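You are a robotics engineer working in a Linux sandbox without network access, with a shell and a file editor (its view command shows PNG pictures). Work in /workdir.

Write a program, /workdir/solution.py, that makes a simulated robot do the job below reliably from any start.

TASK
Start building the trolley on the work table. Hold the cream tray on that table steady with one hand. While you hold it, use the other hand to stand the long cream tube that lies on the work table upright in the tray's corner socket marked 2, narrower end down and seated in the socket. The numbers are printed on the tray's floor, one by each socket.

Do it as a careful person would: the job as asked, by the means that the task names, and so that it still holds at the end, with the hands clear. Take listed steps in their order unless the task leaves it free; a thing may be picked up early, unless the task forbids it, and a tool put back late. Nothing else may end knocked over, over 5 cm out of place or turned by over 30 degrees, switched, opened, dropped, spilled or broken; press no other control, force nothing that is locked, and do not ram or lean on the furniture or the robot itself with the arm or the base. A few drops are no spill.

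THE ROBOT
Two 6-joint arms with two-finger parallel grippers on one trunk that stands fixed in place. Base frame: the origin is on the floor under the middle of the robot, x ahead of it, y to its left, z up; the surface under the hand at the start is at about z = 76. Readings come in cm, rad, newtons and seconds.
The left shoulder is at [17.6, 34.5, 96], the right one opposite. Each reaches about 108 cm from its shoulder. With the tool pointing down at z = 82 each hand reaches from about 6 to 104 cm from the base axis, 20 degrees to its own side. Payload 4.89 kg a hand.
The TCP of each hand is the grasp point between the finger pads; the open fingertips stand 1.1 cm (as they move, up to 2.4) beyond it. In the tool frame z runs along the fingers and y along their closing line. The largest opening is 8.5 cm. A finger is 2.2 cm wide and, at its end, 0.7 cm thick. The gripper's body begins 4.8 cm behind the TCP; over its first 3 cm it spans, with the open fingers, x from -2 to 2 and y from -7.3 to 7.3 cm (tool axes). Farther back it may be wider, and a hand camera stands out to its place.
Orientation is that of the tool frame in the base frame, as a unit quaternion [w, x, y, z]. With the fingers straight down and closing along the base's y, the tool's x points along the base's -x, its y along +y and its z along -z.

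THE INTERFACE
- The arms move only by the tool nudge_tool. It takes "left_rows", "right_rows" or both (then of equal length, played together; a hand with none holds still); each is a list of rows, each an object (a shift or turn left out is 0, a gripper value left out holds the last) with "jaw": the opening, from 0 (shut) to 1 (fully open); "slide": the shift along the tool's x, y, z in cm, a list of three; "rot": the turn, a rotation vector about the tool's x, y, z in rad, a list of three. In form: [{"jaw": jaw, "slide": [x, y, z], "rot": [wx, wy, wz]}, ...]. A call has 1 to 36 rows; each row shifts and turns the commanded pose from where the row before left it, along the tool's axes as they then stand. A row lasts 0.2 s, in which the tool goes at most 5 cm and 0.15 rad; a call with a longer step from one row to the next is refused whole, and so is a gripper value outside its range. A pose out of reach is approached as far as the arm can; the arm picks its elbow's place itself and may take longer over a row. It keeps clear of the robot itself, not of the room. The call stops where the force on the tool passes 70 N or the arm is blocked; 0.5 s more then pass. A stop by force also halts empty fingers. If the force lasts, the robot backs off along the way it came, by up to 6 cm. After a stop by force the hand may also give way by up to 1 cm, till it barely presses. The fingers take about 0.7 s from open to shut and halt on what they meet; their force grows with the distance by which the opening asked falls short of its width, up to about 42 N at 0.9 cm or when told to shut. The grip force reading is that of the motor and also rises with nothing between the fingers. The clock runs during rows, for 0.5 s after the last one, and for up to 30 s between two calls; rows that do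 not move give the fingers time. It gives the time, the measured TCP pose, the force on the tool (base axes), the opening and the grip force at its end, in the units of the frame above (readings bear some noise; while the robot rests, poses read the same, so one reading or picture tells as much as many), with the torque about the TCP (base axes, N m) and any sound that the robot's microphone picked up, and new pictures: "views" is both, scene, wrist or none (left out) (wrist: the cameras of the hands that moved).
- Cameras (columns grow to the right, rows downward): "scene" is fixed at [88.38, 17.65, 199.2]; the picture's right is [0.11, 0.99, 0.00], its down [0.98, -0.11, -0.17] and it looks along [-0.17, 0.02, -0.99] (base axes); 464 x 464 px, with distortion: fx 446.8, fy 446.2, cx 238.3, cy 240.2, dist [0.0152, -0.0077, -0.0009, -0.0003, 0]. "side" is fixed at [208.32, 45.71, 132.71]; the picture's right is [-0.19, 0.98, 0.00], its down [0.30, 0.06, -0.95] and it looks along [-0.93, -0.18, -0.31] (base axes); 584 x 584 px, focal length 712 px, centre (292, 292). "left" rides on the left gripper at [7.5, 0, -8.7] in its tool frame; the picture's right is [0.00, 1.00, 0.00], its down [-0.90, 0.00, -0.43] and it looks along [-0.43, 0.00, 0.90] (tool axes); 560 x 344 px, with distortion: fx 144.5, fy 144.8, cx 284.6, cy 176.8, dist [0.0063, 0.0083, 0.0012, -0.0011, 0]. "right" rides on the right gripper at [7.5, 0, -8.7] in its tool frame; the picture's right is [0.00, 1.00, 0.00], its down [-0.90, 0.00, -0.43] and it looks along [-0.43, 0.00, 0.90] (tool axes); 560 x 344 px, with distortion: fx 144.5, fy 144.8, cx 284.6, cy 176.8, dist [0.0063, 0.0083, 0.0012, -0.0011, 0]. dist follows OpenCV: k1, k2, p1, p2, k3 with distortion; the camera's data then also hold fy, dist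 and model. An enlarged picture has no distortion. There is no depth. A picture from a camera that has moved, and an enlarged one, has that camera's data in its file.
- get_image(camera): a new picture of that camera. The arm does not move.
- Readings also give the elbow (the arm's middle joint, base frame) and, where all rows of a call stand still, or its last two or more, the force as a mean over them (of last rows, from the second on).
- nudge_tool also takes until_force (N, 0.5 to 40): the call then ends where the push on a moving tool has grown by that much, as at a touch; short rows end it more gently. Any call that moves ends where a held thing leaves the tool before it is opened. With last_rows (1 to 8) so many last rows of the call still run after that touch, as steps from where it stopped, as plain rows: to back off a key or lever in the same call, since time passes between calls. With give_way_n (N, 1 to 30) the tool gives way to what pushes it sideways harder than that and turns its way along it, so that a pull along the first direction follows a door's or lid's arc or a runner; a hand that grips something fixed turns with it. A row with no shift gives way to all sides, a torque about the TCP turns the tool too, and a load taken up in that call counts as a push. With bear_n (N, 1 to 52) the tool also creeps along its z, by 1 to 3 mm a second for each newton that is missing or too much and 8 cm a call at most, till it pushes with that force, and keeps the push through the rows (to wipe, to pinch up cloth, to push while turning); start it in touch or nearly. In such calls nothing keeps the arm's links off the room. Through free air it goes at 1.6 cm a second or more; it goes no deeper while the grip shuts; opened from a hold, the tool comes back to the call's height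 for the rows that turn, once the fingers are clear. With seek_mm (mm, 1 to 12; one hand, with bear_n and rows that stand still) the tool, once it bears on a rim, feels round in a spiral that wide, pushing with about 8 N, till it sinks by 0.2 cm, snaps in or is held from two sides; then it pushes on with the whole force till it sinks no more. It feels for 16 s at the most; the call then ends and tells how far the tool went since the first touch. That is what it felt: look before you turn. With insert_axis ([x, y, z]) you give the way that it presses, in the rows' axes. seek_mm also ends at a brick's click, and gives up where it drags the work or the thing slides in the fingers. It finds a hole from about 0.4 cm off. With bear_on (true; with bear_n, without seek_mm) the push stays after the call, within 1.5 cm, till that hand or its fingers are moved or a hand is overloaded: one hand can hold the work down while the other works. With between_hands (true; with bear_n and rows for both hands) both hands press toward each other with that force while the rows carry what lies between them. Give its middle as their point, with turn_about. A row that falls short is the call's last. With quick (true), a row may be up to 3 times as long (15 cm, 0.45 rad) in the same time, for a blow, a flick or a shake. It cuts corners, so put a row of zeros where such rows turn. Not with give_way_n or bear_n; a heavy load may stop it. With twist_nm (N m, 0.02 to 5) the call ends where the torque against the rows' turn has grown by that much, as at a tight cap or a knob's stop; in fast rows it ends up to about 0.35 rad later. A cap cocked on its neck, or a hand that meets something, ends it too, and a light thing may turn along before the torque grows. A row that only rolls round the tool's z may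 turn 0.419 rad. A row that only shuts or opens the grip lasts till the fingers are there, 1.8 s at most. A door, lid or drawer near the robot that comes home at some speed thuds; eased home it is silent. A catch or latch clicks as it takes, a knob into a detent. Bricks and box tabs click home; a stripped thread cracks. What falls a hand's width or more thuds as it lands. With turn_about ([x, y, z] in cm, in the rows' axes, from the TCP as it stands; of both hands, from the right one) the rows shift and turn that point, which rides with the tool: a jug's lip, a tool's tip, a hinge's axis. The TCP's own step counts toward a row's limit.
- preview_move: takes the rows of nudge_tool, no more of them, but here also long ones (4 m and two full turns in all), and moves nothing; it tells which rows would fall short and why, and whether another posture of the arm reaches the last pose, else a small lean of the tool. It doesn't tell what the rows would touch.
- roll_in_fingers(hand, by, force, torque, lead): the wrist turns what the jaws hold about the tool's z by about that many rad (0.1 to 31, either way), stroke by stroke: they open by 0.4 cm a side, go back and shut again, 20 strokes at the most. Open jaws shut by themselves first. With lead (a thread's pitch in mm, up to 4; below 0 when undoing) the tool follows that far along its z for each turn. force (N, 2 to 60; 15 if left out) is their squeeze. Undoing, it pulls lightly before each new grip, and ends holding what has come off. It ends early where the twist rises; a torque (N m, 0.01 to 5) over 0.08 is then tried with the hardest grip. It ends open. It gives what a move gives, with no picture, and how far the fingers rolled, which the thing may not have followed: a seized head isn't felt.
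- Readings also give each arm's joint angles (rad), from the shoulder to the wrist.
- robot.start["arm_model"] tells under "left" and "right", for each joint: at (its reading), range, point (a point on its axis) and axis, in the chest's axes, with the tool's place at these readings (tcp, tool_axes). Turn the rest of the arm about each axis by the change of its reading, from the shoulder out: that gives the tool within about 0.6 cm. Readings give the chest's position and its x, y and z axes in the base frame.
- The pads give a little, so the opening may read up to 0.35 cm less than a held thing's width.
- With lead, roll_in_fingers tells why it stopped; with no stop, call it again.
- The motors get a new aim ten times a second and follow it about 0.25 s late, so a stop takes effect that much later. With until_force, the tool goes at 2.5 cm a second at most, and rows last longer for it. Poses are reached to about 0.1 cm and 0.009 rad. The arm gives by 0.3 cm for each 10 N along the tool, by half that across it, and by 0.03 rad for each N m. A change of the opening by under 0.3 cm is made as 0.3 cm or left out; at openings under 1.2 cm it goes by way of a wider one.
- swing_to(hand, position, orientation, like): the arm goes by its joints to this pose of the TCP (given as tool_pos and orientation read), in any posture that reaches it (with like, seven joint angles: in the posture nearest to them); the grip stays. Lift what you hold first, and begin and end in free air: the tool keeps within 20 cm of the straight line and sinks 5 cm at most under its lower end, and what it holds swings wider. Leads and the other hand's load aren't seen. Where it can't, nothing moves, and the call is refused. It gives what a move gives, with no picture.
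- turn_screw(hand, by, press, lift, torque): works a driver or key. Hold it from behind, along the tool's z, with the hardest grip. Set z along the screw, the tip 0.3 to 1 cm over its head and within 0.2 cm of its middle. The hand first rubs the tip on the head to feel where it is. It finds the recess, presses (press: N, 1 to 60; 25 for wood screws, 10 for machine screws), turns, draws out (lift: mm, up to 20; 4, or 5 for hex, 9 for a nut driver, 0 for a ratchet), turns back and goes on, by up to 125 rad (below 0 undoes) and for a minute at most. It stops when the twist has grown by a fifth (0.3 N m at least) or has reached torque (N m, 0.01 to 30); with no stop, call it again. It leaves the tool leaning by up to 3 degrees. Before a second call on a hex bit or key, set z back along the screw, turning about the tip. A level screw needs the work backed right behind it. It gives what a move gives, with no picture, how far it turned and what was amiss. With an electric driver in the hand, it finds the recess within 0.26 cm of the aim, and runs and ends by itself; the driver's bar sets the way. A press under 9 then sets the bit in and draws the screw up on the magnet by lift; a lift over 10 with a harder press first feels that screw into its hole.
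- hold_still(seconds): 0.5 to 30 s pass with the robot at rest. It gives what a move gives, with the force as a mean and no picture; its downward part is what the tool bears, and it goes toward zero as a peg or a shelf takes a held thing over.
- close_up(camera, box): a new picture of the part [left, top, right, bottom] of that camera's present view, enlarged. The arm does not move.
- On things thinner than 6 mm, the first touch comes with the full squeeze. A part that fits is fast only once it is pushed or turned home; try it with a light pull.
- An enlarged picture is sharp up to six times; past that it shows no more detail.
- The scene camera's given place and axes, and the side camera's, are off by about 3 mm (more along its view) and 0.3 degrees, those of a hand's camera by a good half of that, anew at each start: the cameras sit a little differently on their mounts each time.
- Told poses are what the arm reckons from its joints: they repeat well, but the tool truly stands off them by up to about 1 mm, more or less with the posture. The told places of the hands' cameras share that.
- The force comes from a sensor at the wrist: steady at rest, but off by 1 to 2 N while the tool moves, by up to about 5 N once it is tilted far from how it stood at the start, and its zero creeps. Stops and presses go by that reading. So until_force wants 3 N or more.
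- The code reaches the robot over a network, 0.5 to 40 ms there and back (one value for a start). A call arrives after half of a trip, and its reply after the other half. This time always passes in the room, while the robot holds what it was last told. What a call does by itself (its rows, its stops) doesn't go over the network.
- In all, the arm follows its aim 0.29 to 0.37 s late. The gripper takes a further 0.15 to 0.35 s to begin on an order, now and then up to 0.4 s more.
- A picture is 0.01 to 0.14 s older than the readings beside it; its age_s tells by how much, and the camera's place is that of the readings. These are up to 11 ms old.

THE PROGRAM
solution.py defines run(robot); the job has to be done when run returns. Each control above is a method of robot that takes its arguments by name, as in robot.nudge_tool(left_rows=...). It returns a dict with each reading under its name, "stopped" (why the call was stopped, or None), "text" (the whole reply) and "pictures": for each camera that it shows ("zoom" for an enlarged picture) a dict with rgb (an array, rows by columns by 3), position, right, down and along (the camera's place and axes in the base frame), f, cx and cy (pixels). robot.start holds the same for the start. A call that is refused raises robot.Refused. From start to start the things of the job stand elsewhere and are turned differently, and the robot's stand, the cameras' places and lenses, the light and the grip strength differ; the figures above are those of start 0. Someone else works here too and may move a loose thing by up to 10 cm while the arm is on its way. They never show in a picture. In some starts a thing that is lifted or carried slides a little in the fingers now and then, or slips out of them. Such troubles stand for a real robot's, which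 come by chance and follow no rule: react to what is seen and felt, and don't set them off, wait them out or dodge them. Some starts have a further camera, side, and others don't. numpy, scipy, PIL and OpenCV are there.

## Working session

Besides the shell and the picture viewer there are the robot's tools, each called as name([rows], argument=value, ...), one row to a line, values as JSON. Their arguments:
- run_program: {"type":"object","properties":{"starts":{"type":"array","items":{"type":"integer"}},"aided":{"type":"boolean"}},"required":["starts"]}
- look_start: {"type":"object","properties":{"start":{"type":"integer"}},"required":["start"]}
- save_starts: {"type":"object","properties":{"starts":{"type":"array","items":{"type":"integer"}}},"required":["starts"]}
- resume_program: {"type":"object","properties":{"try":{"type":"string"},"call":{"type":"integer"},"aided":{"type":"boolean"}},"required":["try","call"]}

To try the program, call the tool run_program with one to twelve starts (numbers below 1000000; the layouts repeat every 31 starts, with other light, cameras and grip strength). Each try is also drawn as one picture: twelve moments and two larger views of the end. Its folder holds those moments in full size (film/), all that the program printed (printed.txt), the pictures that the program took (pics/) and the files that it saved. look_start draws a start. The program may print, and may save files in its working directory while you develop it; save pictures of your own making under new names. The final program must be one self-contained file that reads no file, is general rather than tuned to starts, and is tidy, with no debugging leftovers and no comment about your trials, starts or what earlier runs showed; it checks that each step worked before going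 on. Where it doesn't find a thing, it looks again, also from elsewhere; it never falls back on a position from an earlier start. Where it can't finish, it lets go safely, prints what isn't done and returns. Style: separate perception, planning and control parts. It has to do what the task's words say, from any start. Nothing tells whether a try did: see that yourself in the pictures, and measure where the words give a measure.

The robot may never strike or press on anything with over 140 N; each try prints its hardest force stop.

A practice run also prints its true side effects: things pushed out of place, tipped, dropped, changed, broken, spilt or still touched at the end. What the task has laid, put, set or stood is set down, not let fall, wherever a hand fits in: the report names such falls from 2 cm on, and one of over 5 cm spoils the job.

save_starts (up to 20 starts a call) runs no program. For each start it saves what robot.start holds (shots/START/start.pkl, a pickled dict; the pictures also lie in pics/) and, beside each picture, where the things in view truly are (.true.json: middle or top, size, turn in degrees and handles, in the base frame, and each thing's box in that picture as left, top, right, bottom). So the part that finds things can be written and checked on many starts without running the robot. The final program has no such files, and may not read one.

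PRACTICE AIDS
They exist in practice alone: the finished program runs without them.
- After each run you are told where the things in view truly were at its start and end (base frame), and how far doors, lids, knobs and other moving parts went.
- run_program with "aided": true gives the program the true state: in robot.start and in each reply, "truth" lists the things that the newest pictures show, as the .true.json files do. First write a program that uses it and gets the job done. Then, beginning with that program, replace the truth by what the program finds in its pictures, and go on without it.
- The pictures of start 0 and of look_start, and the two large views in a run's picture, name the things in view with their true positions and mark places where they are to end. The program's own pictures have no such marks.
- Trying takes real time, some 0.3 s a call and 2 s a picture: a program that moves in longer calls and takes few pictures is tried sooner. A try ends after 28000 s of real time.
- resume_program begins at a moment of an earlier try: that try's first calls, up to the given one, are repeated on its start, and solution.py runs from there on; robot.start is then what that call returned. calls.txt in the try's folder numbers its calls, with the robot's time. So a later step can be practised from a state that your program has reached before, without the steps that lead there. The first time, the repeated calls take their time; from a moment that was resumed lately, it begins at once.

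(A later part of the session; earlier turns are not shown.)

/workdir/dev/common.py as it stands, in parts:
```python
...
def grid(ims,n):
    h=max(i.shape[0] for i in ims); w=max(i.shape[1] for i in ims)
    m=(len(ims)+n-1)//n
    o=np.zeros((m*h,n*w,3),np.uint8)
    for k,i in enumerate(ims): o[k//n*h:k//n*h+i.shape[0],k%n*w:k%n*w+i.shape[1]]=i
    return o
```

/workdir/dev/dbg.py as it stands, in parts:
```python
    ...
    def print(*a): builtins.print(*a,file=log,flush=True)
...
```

run_program(starts=[4421,17388,63254,127903,259617,328441,417096,536782,655129,762834,871560,998207])

```text
start 4421: the program ran to its end; ended at 254 s after 117 calls; force stops 0; side effects: none; picture: runs/051_start4421/film.png
truly, at the start (base frame, cm): base tray middle [94.5, 38.7, 78.3], turned 153.0 degrees; trolley post middle [80.2, -15.1, 77.7], turned -124.0 degrees; base tray socket number 2 top [91.0, 68.4, 78.5], turned 153.0 degrees
truly, at the end (base frame, cm): base tray middle [94.4, 38.8, 78.3], turned 153.0 degrees; trolley post middle [90.9, 68.5, 95.5], turned -128.0 degrees; base tray socket number 2 top [90.9, 68.5, 78.5], turned 153.0 degrees
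Trouble: the left hand didn't arrive: stopped in row 11 (left hand): the held thing left the tool; the commanded pose is now the measured one.
Trouble: the left hand was stopped: stopped in row 7 (left hand): the held thing left the tool; the commanded pose is now the measured one.
The tube stands seated in socket 2.

start 17388: the program ran to its end; ended at 98 s after 48 calls; force stops 0; side effects: none; picture: runs/051_start17388/film.png
truly, at the start (base frame, cm): base tray middle [90.1, 29.5, 78.3], turned -53.0 degrees; trolley post middle [75.2, -15.1, 77.7], turned -124.0 degrees; base tray socket number 2 top [79.9, 1.3, 78.5], turned -53.0 degrees
truly, at the end (base frame, cm): base tray middle [89.9, 29.6, 78.3], turned -54.0 degrees; trolley post middle [79.6, 1.5, 95.5], turned 22.0 degrees; base tray socket number 2 top [79.6, 1.5, 78.5], turned -54.0 degrees
The tube stands seated in socket 2.

start 63254: the program ran to its end; ended at 128 s after 58 calls; force stops 0; side effects: none; picture: runs/051_start63254/film.png
truly, at the start (base frame, cm): base tray middle [65.9, 18.8, 78.3], turned 76.0 degrees; trolley post middle [50.2, -30.1, 77.7], turned -124.0 degrees; base tray socket number 2 top [94.1, 28.8, 78.5], turned 76.0 degrees
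truly, at the end (base frame, cm): base tray middle [65.8, 18.5, 78.3], turned 76.0 degrees; trolley post middle [93.9, 28.7, 95.5], turned -18.0 degrees; base tray socket number 2 top [93.9, 28.7, 78.5], turned 76.0 degrees
The tube stands seated in socket 2.

start 127903: the program ran to its end; ended at 115 s after 55 calls; force stops 0; side effects: none; picture: runs/051_start127903/film.png
truly, at the start (base frame, cm): base tray middle [90.1, 29.5, 78.3], turned -53.0 degrees; trolley post middle [75.2, -15.1, 77.7], turned -124.0 degrees; base tray socket number 2 top [79.9, 1.3, 78.5], turned -53.0 degrees
truly, at the end (base frame, cm): base tray middle [90.0, 29.7, 78.3], turned -53.0 degrees; trolley post middle [79.8, 1.5, 95.5], turned 21.0 degrees; base tray socket number 2 top [79.8, 1.5, 78.5], turned -53.0 degrees
Trouble: the right hand was stopped: stopped in row 7 (right hand): the held thing left the tool; the commanded pose is now the measured one.
The tube stands seated in socket 2.

start 259617: the program ran to its end; ended at 83 s after 38 calls; force stops 0; side effects: none; picture: runs/051_start259617/film.png
truly, at the start (base frame, cm): base tray middle [84.4, 26.1, 78.3], turned 3.0 degrees; trolley post middle [75.2, -20.1, 77.7], turned -124.0 degrees; base tray socket number 2 top [102.0, 1.9, 78.5], turned 3.0 degrees
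truly, at the end (base frame, cm): base tray middle [84.3, 26.1, 78.3], turned 3.0 degrees; trolley post middle [101.9, 1.9, 95.5], turned 16.0 degrees; base tray socket number 2 top [101.9, 1.9, 78.5], turned 3.0 degrees
The tube stands seated in socket 2.

start 328441: the program ran to its end; ended at 89 s after 38 calls; force stops 0; side effects: none; picture: runs/051_start328441/film.png
truly, at the start (base frame, cm): base tray middle [89.9, 30.2, 78.3], turned -155.0 degrees; trolley post middle [80.2, -15.1, 77.7], turned -124.0 degrees; base tray socket number 2 top [64.4, 46.0, 78.5], turned -155.0 degrees
truly, at the end (base frame, cm): base tray middle [89.8, 30.5, 78.3], turned -155.0 degrees; trolley post middle [64.3, 46.3, 95.5], turned 47.0 degrees; base tray socket number 2 top [64.3, 46.3, 78.5], turned -155.0 degrees
The tube stands seated in socket 2.

start 417096: the program ran to its end; ended at 154 s after 76 calls; force stops 0; side effects: none; picture: runs/051_start417096/film.png
truly, at the start (base frame, cm): base tray middle [87.6, 34.6, 78.3], turned 145.0 degrees; trolley post middle [75.2, -15.1, 77.7], turned -124.0 degrees; base tray socket number 2 top [88.4, 64.5, 78.5], turned 145.0 degrees
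truly, at the end (base frame, cm): base tray middle [87.4, 34.4, 78.3], turned 145.0 degrees; trolley post middle [88.0, 64.3, 95.5], turned 7.0 degrees; base tray socket number 2 top [88.0, 64.3, 78.5], turned 145.0 degrees
The tube stands seated in socket 2.

start 536782: the program ran to its end; ended at 133 s after 56 calls; force stops 0; side effects: none; picture: runs/051_start536782/film.png
truly, at the start (base frame, cm): base tray middle [78.5, 46.1, 78.3], turned 33.0 degrees; trolley post middle [75.2, -10.1, 77.7], turned -124.0 degrees; base tray socket number 2 top [105.9, 34.0, 78.5], turned 33.0 degrees
truly, at the end (base frame, cm): base tray middle [78.4, 45.9, 78.3], turned 32.0 degrees; trolley post middle [105.7, 33.6, 95.5], turned -34.0 degrees; base tray socket number 2 top [105.7, 33.6, 78.5], turned 32.0 degrees
The tube stands seated in socket 2.

start 655129: the program ran to its end; ended at 135 s after 58 calls; force stops 0; side effects: none; picture: runs/051_start655129/film.png
truly, at the start (base frame, cm): base tray middle [79.3, 36.5, 78.3], turned 41.0 degrees; trolley post middle [75.2, -15.1, 77.7], turned -124.0 degrees; base tray socket number 2 top [108.2, 28.6, 78.5], turned 41.0 degrees
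truly, at the end (base frame, cm): base tray middle [79.5, 36.3, 78.3], turned 42.0 degrees; trolley post middle [108.4, 28.5, 95.5], turned -30.0 degrees; base tray socket number 2 top [108.4, 28.5, 78.5], turned 42.0 degrees
The tube stands seated in socket 2.

start 762834: the program ran to its end; ended at 283 s after 139 calls; force stops 0; side effects: none; picture: runs/051_start762834/film.png
truly, at the start (base frame, cm): base tray middle [78.5, 46.1, 78.3], turned 33.0 degrees; trolley post middle [75.2, -10.1, 77.7], turned -124.0 degrees; base tray socket number 2 top [105.9, 34.0, 78.5], turned 33.0 degrees
truly, at the end (base frame, cm): base tray middle [78.4, 46.0, 78.3], turned 33.0 degrees; trolley post middle [105.8, 33.8, 95.5], turned 109.0 degrees; base tray socket number 2 top [105.8, 33.8, 78.5], turned 33.0 degrees
Trouble: the right hand didn't arrive: stopped in row 6 (right hand): the held thing left the tool; the commanded pose is now the measured one.
Trouble: the left hand didn't arrive: stopped in row 6 (left hand): the held thing left the tool; the commanded pose is now the measured one.
Trouble: the tube's tip isn't seen from the left hand.
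Trouble: the tube's tip isn't seen from the left hand.
The tube stands seated in socket 2.

start 871560: the program ran to its end; ended at 107 s after 52 calls; force stops 0; side effects: none; picture: runs/051_start871560/film.png
truly, at the start (base frame, cm): base tray middle [83.3, 32.8, 78.3], turned -77.0 degrees; trolley post middle [70.2, -10.1, 77.7], turned -124.0 degrees; base tray socket number 2 top [62.6, 11.1, 78.5], turned -77.0 degrees
truly, at the end (base frame, cm): base tray middle [83.2, 33.0, 78.3], turned -77.0 degrees; trolley post middle [62.5, 11.3, 95.5], turned -163.0 degrees; base tray socket number 2 top [62.5, 11.3, 78.5], turned -77.0 degrees
Trouble: the tube is no longer where it was seen.
The tube stands seated in socket 2.

start 998207: the program ran to its end; ended at 83 s after 40 calls; force stops 0; side effects: none; picture: runs/051_start998207/film.png
truly, at the start (base frame, cm): base tray middle [92.9, 43.5, 78.3], turned -129.0 degrees; trolley post middle [75.2, -10.1, 77.7], turned -124.0 degrees; base tray socket number 2 top [63.1, 46.5, 78.5], turned -129.0 degrees
truly, at the end (base frame, cm): base tray middle [92.8, 43.5, 78.3], turned -129.0 degrees; trolley post middle [63.0, 46.5, 95.5], turned 49.0 degrees; base tray socket number 2 top [63.0, 46.5, 78.5], turned -129.0 degrees
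The tube stands seated in socket 2.
```

run_program(starts=[310,311,312,313,314,315,318,319,320,321,322,323])

```text
start 310: the program ran to its end; ended at 142 s after 57 calls; force stops 0; side effects: none; picture: runs/052_start310/film.png
truly, at the start (base frame, cm): base tray middle [93.0, 37.2, 78.3], turned -6.0 degrees; trolley post middle [70.2, -15.1, 77.7], turned -124.0 degrees; base tray socket number 2 top [106.8, 10.6, 78.5], turned -6.0 degrees
truly, at the end (base frame, cm): base tray middle [92.9, 37.2, 78.3], turned -6.0 degrees; trolley post middle [106.8, 10.7, 95.5], turned -63.0 degrees; base tray socket number 2 top [106.8, 10.7, 78.5], turned -6.0 degrees
The tube stands seated in socket 2.

start 311: the program ran to its end; ended at 291 s after 139 calls; force stops 0; side effects: none; picture: runs/052_start311/film.png
truly, at the start (base frame, cm): base tray middle [80.2, 36.0, 78.3], turned 20.0 degrees; trolley post middle [75.2, -15.1, 77.7], turned -124.0 degrees; base tray socket number 2 top [104.4, 18.3, 78.5], turned 20.0 degrees
truly, at the end (base frame, cm): base tray middle [80.1, 35.8, 78.3], turned 20.0 degrees; trolley post middle [104.1, 18.0, 95.5], turned -130.0 degrees; base tray socket number 2 top [104.1, 18.0, 78.5], turned 20.0 degrees
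Trouble: the right hand was stopped: stopped in row 7 (right hand): the held thing left the tool; the commanded pose is now the measured one.
Trouble: the right hand didn't arrive: stopped in row 10 (right hand): the held thing left the tool; the commanded pose is now the measured one.
Trouble: the left hand didn't arrive: stopped in row 11 (left hand): the held thing left the tool; the commanded pose is now the measured one.
Trouble: the left hand was stopped: stopped in row 7 (left hand): the held thing left the tool; the commanded pose is now the measured one.
Trouble: the tube's tip isn't seen from the left hand.
The tube stands seated in socket 2.

start 312: the program ran to its end; ended at 189 s after 81 calls; force stops 0; side effects: none; picture: runs/052_start312/film.png
truly, at the start (base frame, cm): base tray middle [79.3, 32.5, 78.3], turned 163.0 degrees; trolley post middle [80.2, -20.1, 77.7], turned -124.0 degrees; base tray socket number 2 top [70.7, 61.2, 78.5], turned 163.0 degrees
truly, at the end (base frame, cm): base tray middle [79.3, 32.5, 78.3], turned 163.0 degrees; trolley post middle [70.7, 61.2, 95.5], turned 14.0 degrees; base tray socket number 2 top [70.7, 61.2, 78.5], turned 163.0 degrees
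Trouble: the right hand was stopped: stopped in row 6 (right hand): the held thing left the tool; the commanded pose is now the measured one.
The tube stands seated in socket 2.

start 313: the program ran to its end; ended at 246 s after 114 calls; force stops 0; side effects: none; picture: runs/052_start313/film.png
truly, at the start (base frame, cm): base tray middle [87.2, 34.8, 78.3], turned 159.0 degrees; trolley post middle [75.2, -10.1, 77.7], turned -124.0 degrees; base tray socket number 2 top [80.7, 64.0, 78.5], turned 159.0 degrees
truly, at the end (base frame, cm): base tray middle [87.0, 34.7, 78.3], turned 159.0 degrees; trolley post middle [80.4, 63.9, 95.5], turned 167.0 degrees; base tray socket number 2 top [80.4, 63.9, 78.5], turned 159.0 degrees
Trouble: the tube's tip isn't seen from the left hand.
Trouble: the left jaws read 0.0 cm, not the tube's width.
The tube stands seated in socket 2.

start 314: the program ran to its end; ended at 215 s after 97 calls; force stops 0; side effects: none; picture: runs/052_start314/film.png
truly, at the start (base frame, cm): base tray middle [79.9, 42.0, 78.3], turned 50.0 degrees; trolley post middle [70.2, -15.1, 77.7], turned -124.0 degrees; base tray socket number 2 top [109.6, 38.3, 78.5], turned 50.0 degrees
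truly, at the end (base frame, cm): base tray middle [80.0, 41.9, 78.3], turned 50.0 degrees; trolley post middle [109.7, 38.3, 95.5], turned -11.0 degrees; base tray socket number 2 top [109.7, 38.3, 78.5], turned 50.0 degrees
Trouble: the left hand was stopped: stopped in row 7 (left hand): the held thing left the tool; the commanded pose is now the measured one.
Trouble: the left hand was stopped: stopped in row 5 (left hand): the held thing left the tool; the commanded pose is now the measured one.
The tube stands seated in socket 2.

start 315: the program ran to its end; ended at 193 s after 92 calls; force stops 0; side effects: none; picture: runs/052_start315/film.png
truly, at the start (base frame, cm): base tray middle [75.4, 25.1, 78.3], turned -2.0 degrees; trolley post middle [60.2, -20.1, 77.7], turned -124.0 degrees; base tray socket number 2 top [91.2, -0.4, 78.5], turned -2.0 degrees
truly, at the end (base frame, cm): base tray middle [75.4, 25.1, 78.3], turned -2.0 degrees; trolley post middle [91.1, -0.4, 95.5], turned 36.0 degrees; base tray socket number 2 top [91.1, -0.4, 78.5], turned -2.0 degrees
Trouble: the right hand was stopped: stopped in row 7 (right hand): the held thing left the tool; the commanded pose is now the measured one.
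Trouble: the right hand didn't arrive: stopped in row 13 (right hand): the held thing left the tool; the commanded pose is now the measured one.
Trouble: the left hand didn't arrive: stopped in row 14 (left hand): the held thing left the tool; the commanded pose is now the measured one.
The tube stands seated in socket 2.

start 318: the program ran to its end; ended at 139 s after 58 calls; force stops 0; side effects: none; picture: runs/052_start318/film.png
truly, at the start (base frame, cm): base tray middle [80.5, 39.8, 78.3], turned 122.0 degrees; trolley post middle [80.2, -15.1, 77.7], turned -124.0 degrees; base tray socket number 2 top [92.8, 67.1, 78.5], turned 122.0 degrees
truly, at the end (base frame, cm): base tray middle [80.4, 39.7, 78.3], turned 122.0 degrees; trolley post middle [92.7, 67.1, 95.5], turned 10.0 degrees; base tray socket number 2 top [92.7, 67.1, 78.5], turned 122.0 degrees
The tube stands seated in socket 2.

start 319: the program ran to its end; ended at 93 s after 41 calls; force stops 0; side effects: none; picture: runs/052_start319/film.png
truly, at the start (base frame, cm): base tray middle [102.5, 20.8, 78.3], turned -113.0 degrees; trolley post middle [75.2, -20.1, 77.7], turned -124.0 degrees; base tray socket number 2 top [73.0, 15.5, 78.5], turned -113.0 degrees
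truly, at the end (base frame, cm): base tray middle [102.4, 20.9, 78.3], turned -113.0 degrees; trolley post middle [72.9, 15.5, 95.5], turned 24.0 degrees; base tray socket number 2 top [72.9, 15.5, 78.5], turned -113.0 degrees
The tube stands seated in socket 2.

start 320: the program ran to its end; ended at 515 s after 229 calls; force stops 0; side effects: post on the floor; picture: runs/052_start320/film.png
truly, at the start (base frame, cm): base tray middle [66.7, 20.5, 78.3], turned 74.0 degrees; trolley post middle [50.2, -30.1, 77.7], turned -124.0 degrees; base tray socket number 2 top [95.3, 29.3, 78.5], turned 74.0 degrees
truly, at the end (base frame, cm): base tray middle [66.7, 20.5, 78.3], turned 74.0 degrees; trolley post middle [42.4, -206.5, 1.8], turned 92.0 degrees; base tray socket number 2 top [95.4, 29.3, 78.5], turned 74.0 degrees
Trouble: the tube is no longer where it was seen.
Trouble: the left hand was stopped: stopped in row 5 (left hand): the held thing left the tool; the commanded pose is now the measured one.
Trouble: the left hand didn't arrive: stopped in row 17 (left hand): the held thing left the tool; the commanded pose is now the measured one.
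Trouble: the tube is no longer where it was seen.
Trouble: the tube wasn't found.
Trouble: the tube wasn't found.
Trouble: the tube wasn't found.
Not done: the tube isn't seen standing in the socket.

start 321: the program ran to its end; ended at 444 s after 209 calls; force stops 0; side effects: none; picture: runs/052_start321/film.png
truly, at the start (base frame, cm): base tray middle [90.3, 41.1, 78.3], turned -47.0 degrees; trolley post middle [75.2, -15.1, 77.7], turned -124.0 degrees; base tray socket number 2 top [83.5, 11.9, 78.5], turned -47.0 degrees
truly, at the end (base frame, cm): base tray middle [90.3, 41.1, 78.3], turned -47.0 degrees; trolley post middle [83.4, 11.9, 95.5], turned 14.0 degrees; base tray socket number 2 top [83.4, 11.9, 78.5], turned -47.0 degrees
Trouble: the right hand was stopped: stopped in row 7 (right hand): the held thing left the tool; the commanded pose is now the measured one.
Trouble: the right hand was stopped: stopped in row 5 (right hand): the held thing left the tool; the commanded pose is now the measured one.
Trouble: the right hand was stopped: stopped in row 5 (right hand): the held thing left the tool; the commanded pose is now the measured one.
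Trouble: the tube is no longer where it was seen.
Trouble: the left hand didn't arrive: stopped in row 10 (left hand): the held thing left the tool; the commanded pose is now the measured one.
Trouble: the right hand didn't arrive: stopped in row 5 (right hand): the held thing left the tool; the commanded pose is now the measured one.
Trouble: the right hand was stopped: stopped in row 5 (right hand): the held thing left the tool; the commanded pose is now the measured one.
Trouble: the right hand didn't arrive: stopped in row 5 (right hand): the held thing left the tool; the commanded pose is now the measured one.
Trouble: the right hand was stopped: stopped in row 6 (right hand): the held thing left the tool; the commanded pose is now the measured one.
The tube stands seated in socket 2.

start 322: the program ran to its end; ended at 83 s after 38 calls; force stops 0; side effects: none; picture: runs/052_start322/film.png
truly, at the start (base frame, cm): base tray middle [75.8, 35.6, 78.3], turned -65.0 degrees; trolley post middle [75.2, -15.1, 77.7], turned -124.0 degrees; base tray socket number 2 top [59.9, 10.2, 78.5], turned -65.0 degrees
truly, at the end (base frame, cm): base tray middle [75.6, 35.8, 78.3], turned -66.0 degrees; trolley post middle [59.5, 10.5, 95.5], turned 28.0 degrees; base tray socket number 2 top [59.5, 10.5, 78.5], turned -66.0 degrees
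The tube stands seated in socket 2.

start 323: the program ran to its end; ended at 101 s after 45 calls; force stops 0; side effects: none; picture: runs/052_start323/film.png
truly, at the start (base frame, cm): base tray middle [74.5, 30.5, 78.3], turned -159.0 degrees; trolley post middle [70.2, -15.1, 77.7], turned -124.0 degrees; base tray socket number 2 top [50.3, 48.1, 78.5], turned -159.0 degrees
truly, at the end (base frame, cm): base tray middle [74.5, 30.6, 78.3], turned -159.0 degrees; trolley post middle [50.2, 48.2, 95.5], turned 55.0 degrees; base tray socket number 2 top [50.2, 48.2, 78.5], turned -159.0 degrees
The tube stands seated in socket 2.
```

run_program(starts=[325,326,328,330,331,334,335,339,340])

```text
start 325: the program ran to its end; ended at 237 s after 119 calls; force stops 0; side effects: none; picture: runs/053_start325/film.png
truly, at the start (base frame, cm): base tray middle [63.5, 16.4, 78.3], turned 100.0 degrees; trolley post middle [50.2, -30.1, 77.7], turned -124.0 degrees; base tray socket number 2 top [85.3, 37.0, 78.5], turned 100.0 degrees
truly, at the end (base frame, cm): base tray middle [63.5, 16.1, 78.3], turned 100.0 degrees; trolley post middle [85.3, 36.7, 95.5], turned 172.0 degrees; base tray socket number 2 top [85.3, 36.7, 78.5], turned 100.0 degrees
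Trouble: the right hand didn't arrive: stopped in row 8 (right hand): the held thing left the tool; the commanded pose is now the measured one.
Trouble: the left hand didn't arrive: stopped in row 17 (left hand): the held thing left the tool; the commanded pose is now the measured one.
Trouble: the left hand was stopped: stopped in row 7 (left hand): the held thing left the tool; the commanded pose is now the measured one.
Trouble: the tube's tip isn't seen from the left hand.
The tube stands seated in socket 2.

start 326: the program ran to its end; ended at 86 s after 45 calls; force stops 0; side effects: none; picture: runs/053_start326/film.png
truly, at the start (base frame, cm): base tray middle [72.5, 27.2, 78.3], turned 14.0 degrees; trolley post middle [50.2, -20.1, 77.7], turned -124.0 degrees; base tray socket number 2 top [94.7, 7.1, 78.5], turned 14.0 degrees
truly, at the end (base frame, cm): base tray middle [72.4, 27.4, 78.3], turned 15.0 degrees; trolley post middle [94.7, 7.3, 95.5], turned 12.0 degrees; base tray socket number 2 top [94.7, 7.3, 78.5], turned 15.0 degrees
The tube stands seated in socket 2.

start 328: the program ran to its end; ended at 254 s after 113 calls; force stops 0; side effects: none; picture: runs/053_start328/film.png
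truly, at the start (base frame, cm): base tray middle [84.2, 24.4, 78.3], turned 100.0 degrees; trolley post middle [80.2, -20.1, 77.7], turned -124.0 degrees; base tray socket number 2 top [105.9, 45.1, 78.5], turned 100.0 degrees
truly, at the end (base frame, cm): base tray middle [84.3, 24.4, 78.3], turned 100.0 degrees; trolley post middle [106.0, 45.1, 95.5], turned -73.0 degrees; base tray socket number 2 top [106.0, 45.1, 78.5], turned 100.0 degrees
Trouble: the right hand was stopped: stopped in row 7 (right hand): the held thing left the tool; the commanded pose is now the measured one.
Trouble: the right hand was stopped: stopped in row 6 (right hand): the held thing left the tool; the commanded pose is now the measured one.
Trouble: the left hand didn't arrive: stopped in row 24 (left hand): the held thing left the tool; the commanded pose is now the measured one.
The tube stands seated in socket 2.

start 330: the program ran to its end; ended at 127 s after 62 calls; force stops 0; side effects: none; picture: runs/053_start330/film.png
truly, at the start (base frame, cm): base tray middle [87.9, 31.5, 78.3], turned -40.0 degrees; trolley post middle [80.2, -15.1, 77.7], turned -124.0 degrees; base tray socket number 2 top [84.6, 1.7, 78.5], turned -40.0 degrees
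truly, at the end (base frame, cm): base tray middle [87.9, 31.5, 78.3], turned -40.0 degrees; trolley post middle [84.4, 1.8, 95.5], turned 62.0 degrees; base tray socket number 2 top [84.4, 1.8, 78.5], turned -40.0 degrees
Trouble: the right hand didn't arrive: stopped in row 10 (right hand): the held thing left the tool; the commanded pose is now the measured one.
The tube stands seated in socket 2.

start 331: the program ran to its end; ended at 109 s after 48 calls; force stops 0; side effects: none; picture: runs/053_start331/film.png
truly, at the start (base frame, cm): base tray middle [73.8, 10.7, 78.3], turned 77.0 degrees; trolley post middle [50.2, -30.1, 77.7], turned -124.0 degrees; base tray socket number 2 top [101.9, 21.1, 78.5], turned 77.0 degrees
truly, at the end (base frame, cm): base tray middle [73.7, 10.6, 78.3], turned 77.0 degrees; trolley post middle [101.8, 21.0, 95.5], turned -85.0 degrees; base tray socket number 2 top [101.8, 21.0, 78.5], turned 77.0 degrees
Trouble: the tube is no longer where it was seen.
The tube stands seated in socket 2.

start 334: the program ran to its end; ended at 134 s after 57 calls; force stops 0; side effects: none; picture: runs/053_start334/film.png
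truly, at the start (base frame, cm): base tray middle [84.3, 30.2, 78.3], turned 18.0 degrees; trolley post middle [75.2, -15.1, 77.7], turned -124.0 degrees; base tray socket number 2 top [107.8, 11.6, 78.5], turned 18.0 degrees
truly, at the end (base frame, cm): base tray middle [84.3, 30.1, 78.3], turned 18.0 degrees; trolley post middle [107.6, 11.2, 95.5], turned -47.0 degrees; base tray socket number 2 top [107.6, 11.2, 78.5], turned 18.0 degrees
The tube stands seated in socket 2.

start 335: the program ran to its end; ended at 202 s after 99 calls; force stops 0; side effects: none; picture: runs/053_start335/film.png
truly, at the start (base frame, cm): base tray middle [69.3, 21.5, 78.3], turned 111.0 degrees; trolley post middle [50.2, -30.1, 77.7], turned -124.0 degrees; base tray socket number 2 top [86.7, 45.9, 78.5], turned 111.0 degrees
truly, at the end (base frame, cm): base tray middle [69.2, 21.4, 78.3], turned 111.0 degrees; trolley post middle [86.6, 45.9, 95.5], turned -110.0 degrees; base tray socket number 2 top [86.6, 45.9, 78.5], turned 111.0 degrees
Trouble: the right hand didn't arrive: stopped in row 6 (right hand): the held thing left the tool; the commanded pose is now the measured one.
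Trouble: the left hand didn't arrive: stopped in row 6 (left hand): the held thing left the tool; the commanded pose is now the measured one.
Trouble: the left hand was stopped: stopped in row 6 (left hand): the held thing left the tool; the commanded pose is now the measured one.
The tube stands seated in socket 2.

start 339: the program ran to its end; ended at 126 s after 56 calls; force stops 0; side effects: none; picture: runs/053_start339/film.png
truly, at the start (base frame, cm): base tray middle [75.2, 5.1, 78.3], turned 89.0 degrees; trolley post middle [50.2, -30.1, 77.7], turned -124.0 degrees; base tray socket number 2 top [100.6, 21.0, 78.5], turned 89.0 degrees
truly, at the end (base frame, cm): base tray middle [75.2, 5.1, 78.3], turned 89.0 degrees; trolley post middle [100.5, 21.0, 95.5], turned -11.0 degrees; base tray socket number 2 top [100.5, 21.0, 78.5], turned 89.0 degrees
The tube stands seated in socket 2.

start 340: the program ran to its end; ended at 349 s after 165 calls; force stops 0; side effects: none; picture: runs/053_start340/film.png
truly, at the start (base frame, cm): base tray middle [84.8, 27.1, 78.3], turned 135.0 degrees; trolley post middle [75.2, -20.1, 77.7], turned -124.0 degrees; base tray socket number 2 top [90.7, 56.5, 78.5], turned 135.0 degrees
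truly, at the end (base frame, cm): base tray middle [84.6, 26.9, 78.3], turned 135.0 degrees; trolley post middle [90.4, 56.3, 95.5], turned 22.0 degrees; base tray socket number 2 top [90.4, 56.3, 78.5], turned 135.0 degrees
Trouble: the left hand didn't arrive: stopped in row 7 (left hand): the held thing left the tool; the commanded pose is now the measured one.
Trouble: the left hand was stopped: stopped in row 6 (left hand): the held thing left the tool; the commanded pose is now the measured one.
Trouble: the left hand was stopped: stopped in row 6 (left hand): the held thing left the tool; the commanded pose is now the measured one.
Trouble: the left hand was stopped: stopped in row 6 (left hand): the held thing left the tool; the commanded pose is now the measured one.
Trouble: the left hand didn't arrive: stopped in row 17 (left hand): the held thing left the tool; the commanded pose is now the measured one.
The tube stands seated in socket 2.
```

View /workdir/runs/052_start320/film.png

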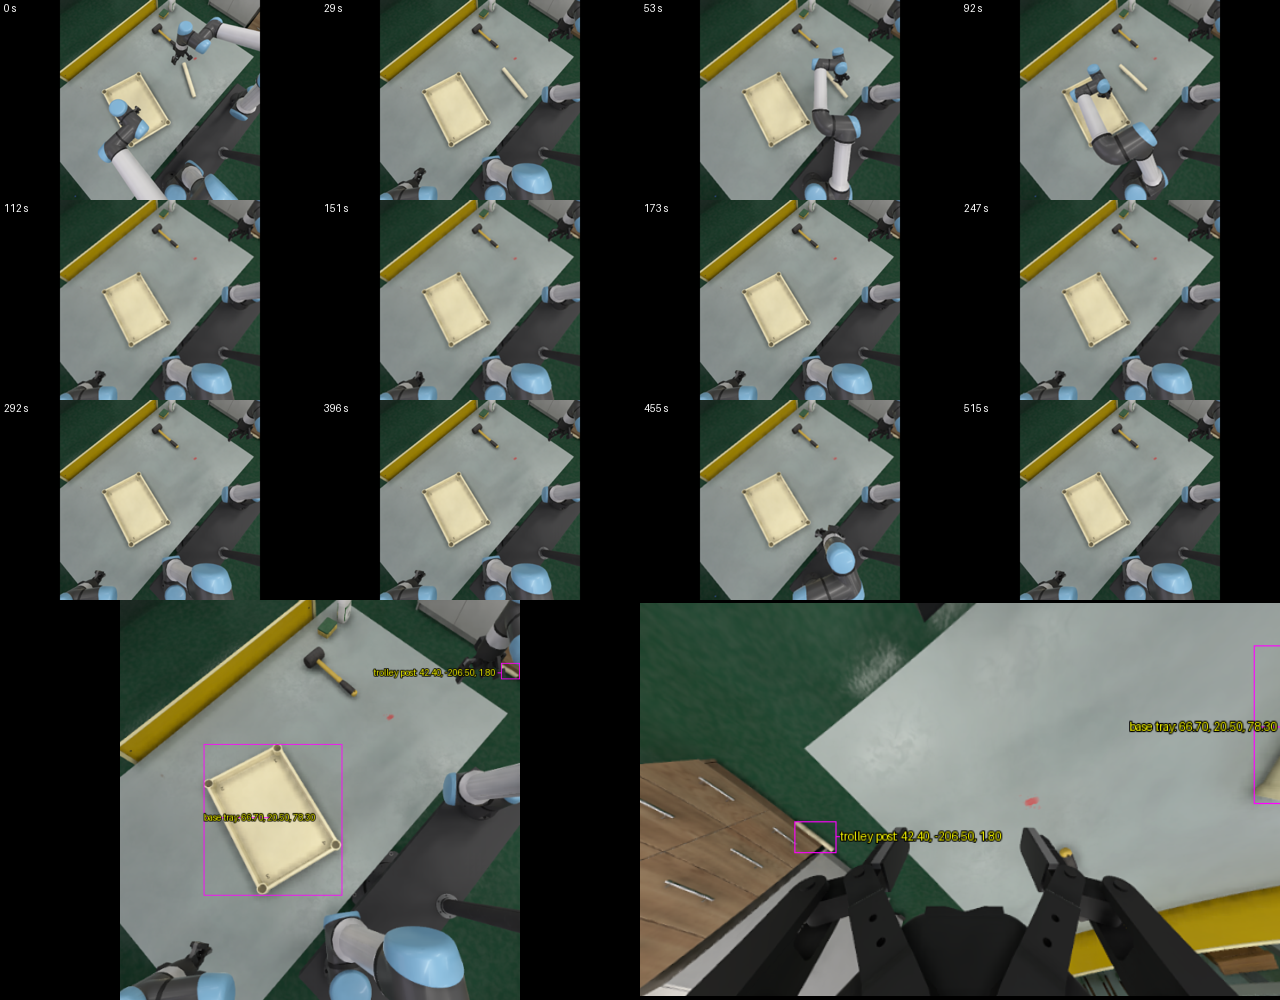

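```bash
cd /workdir/runs/052_start320; head -90 calls.txt | awk '{printf "%s:%s:%s  ", $1,$2,substr($4,1,5)} NR%10==0{print ""}'; ls pics | grep png | head -60| tr '\n' ' '; ls film
```

```text
1:3.1:nudge  2:6.6:nudge  3:6.6:get_i  4:7.7:close  5:11.3:close  6:16.1:nudge  7:19.3:nudge  8:19.3:close  9:23.1:nudge  10:23.1:close  
11:25.2:nudge  12:28.5:nudge  13:28.5:get_i  14:29.5:close  15:32.8:close  16:34.9:nudge  17:41.8:nudge  18:41.8:close  19:45.3:nudge  20:45.4:close  
21:48.3:nudge  22:48.3:close  23:50.6:nudge  24:52.1:nudge  25:53.3:nudge  26:55.4:nudge  27:56.4:nudge  28:63.3:nudge  29:63.3:get_i  30:64.3:close  
31:67.8:close  32:70.4:nudge  33:77.3:nudge  34:77.3:close  35:81.0:nudge  36:81.1:close  37:83.8:nudge  38:83.8:close  39:85.8:nudge  40:87.6:nudge  
41:87.7:close  42:91.9:nudge  43:93.2:nudge  44:95.0:nudge  45:99.5:nudge  46:99.5:get_i  47:100.5:close  48:103.9:close  49:104.5:close  50:105.8:close  
51:108.0:close  52:111.7:hold_  53:111.8:get_i  54:115.0:close  55:115.7:close  56:117.0:close  57:119.3:close  58:124.3:nudge  59:124.4:get_i  60:127.5:close  
61:128.1:close  62:130.7:close  63:135.6:nudge  64:139.7:nudge  65:139.7:get_i  66:142.9:close  67:147.7:nudge  68:151.4:nudge  69:154.6:nudge  70:154.7:close  
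71:157.2:nudge  72:160.4:nudge  73:160.5:get_i  74:161.4:close  75:164.6:close  76:165.2:close  77:166.4:close  78:167.1:close  79:169.3:close  80:172.9:hold_  
81:173.0:get_i  82:175.8:close  83:176.4:close  84:177.6:close  85:179.9:close  86:184.8:nudge  87:184.8:get_i  88:188.0:close  89:188.8:close  90:191.6:close  
000_left.png 000_right.png 000_scene.png 000_side.png 004_scene.png 005_zoom.png 006_zoom.png 010_zoom.png 013_zoom.png 017_scene.png 018_zoom.png 019_zoom.png 024_zoom.png 026_zoom.png 029_zoom.png 038_scene.png 039_zoom.png 040_zoom.png 045_zoom.png 047_zoom.png 050_zoom.png 053_zoom.png 060_scene.png 061_zoom.png 062_zoom.png 063_zoom.png 064_zoom.png 066_zoom.png 069_scene.png 070_zoom.png 071_zoom.png 072_zoom.png 073_zoom.png 076_left.png 077_zoom.png 079_zoom.png 080_zoom.png 084_right.png 085_zoom.png 091_zoom.png 095_scene.png 096_zoom.png 097_zoom.png 098_zoom.png 099_zoom.png 100_zoom.png 101_zoom.png 104_scene.png 105_zoom.png 106_zoom.png 107_zoom.png 108_zoom.png 111_left.png 112_zoom.png 113_zoom.png 114_zoom.png 118_right.png 119_zoom.png 120_zoom.png 121_zoom.png 00_0s.png
01_29s.png
02_53s.png
03_92s.png
04_112s.png
05_151s.png
06_173s.png
07_247s.png
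08_292s.png
09_396s.png
10_455s.png
11_515s.png
```

```bash
cd /workdir/runs/052_start320; python - <<'E'
import cv2,numpy as np,sys
sys.path.insert(0,'/workdir/dev')
from common import grid
ims=[cv2.imread(n+'.png') for n in ['pics/038_scene','film/03_92s','pics/060_scene','pics/069_scene']]
print([i.shape for i in ims])
ims=[cv2.resize(i,None,fx=600/i.shape[0],fy=600/i.shape[0]) for i in ims]
cv2.imwrite('/workdir/dev/v_wall.png',grid(ims,2))
E
grep -n "def travel" -A22 /workdir/dev/parts/50_job.py | head -5
```

```text
[(464, 464, 3), (400, 640, 3), (464, 464, 3), (464, 464, 3)]
31:    def travel(self, hand, goal):
32-        """Takes a hand along a clear route to a pose or to joint angles."""
33-        arms, driver, other = self.planner.arms, self.driver, other_hand(hand)
34-        posture = arms[hand].joints(goal) if isinstance(goal, Pose) else goal
35-        if posture is None:
```

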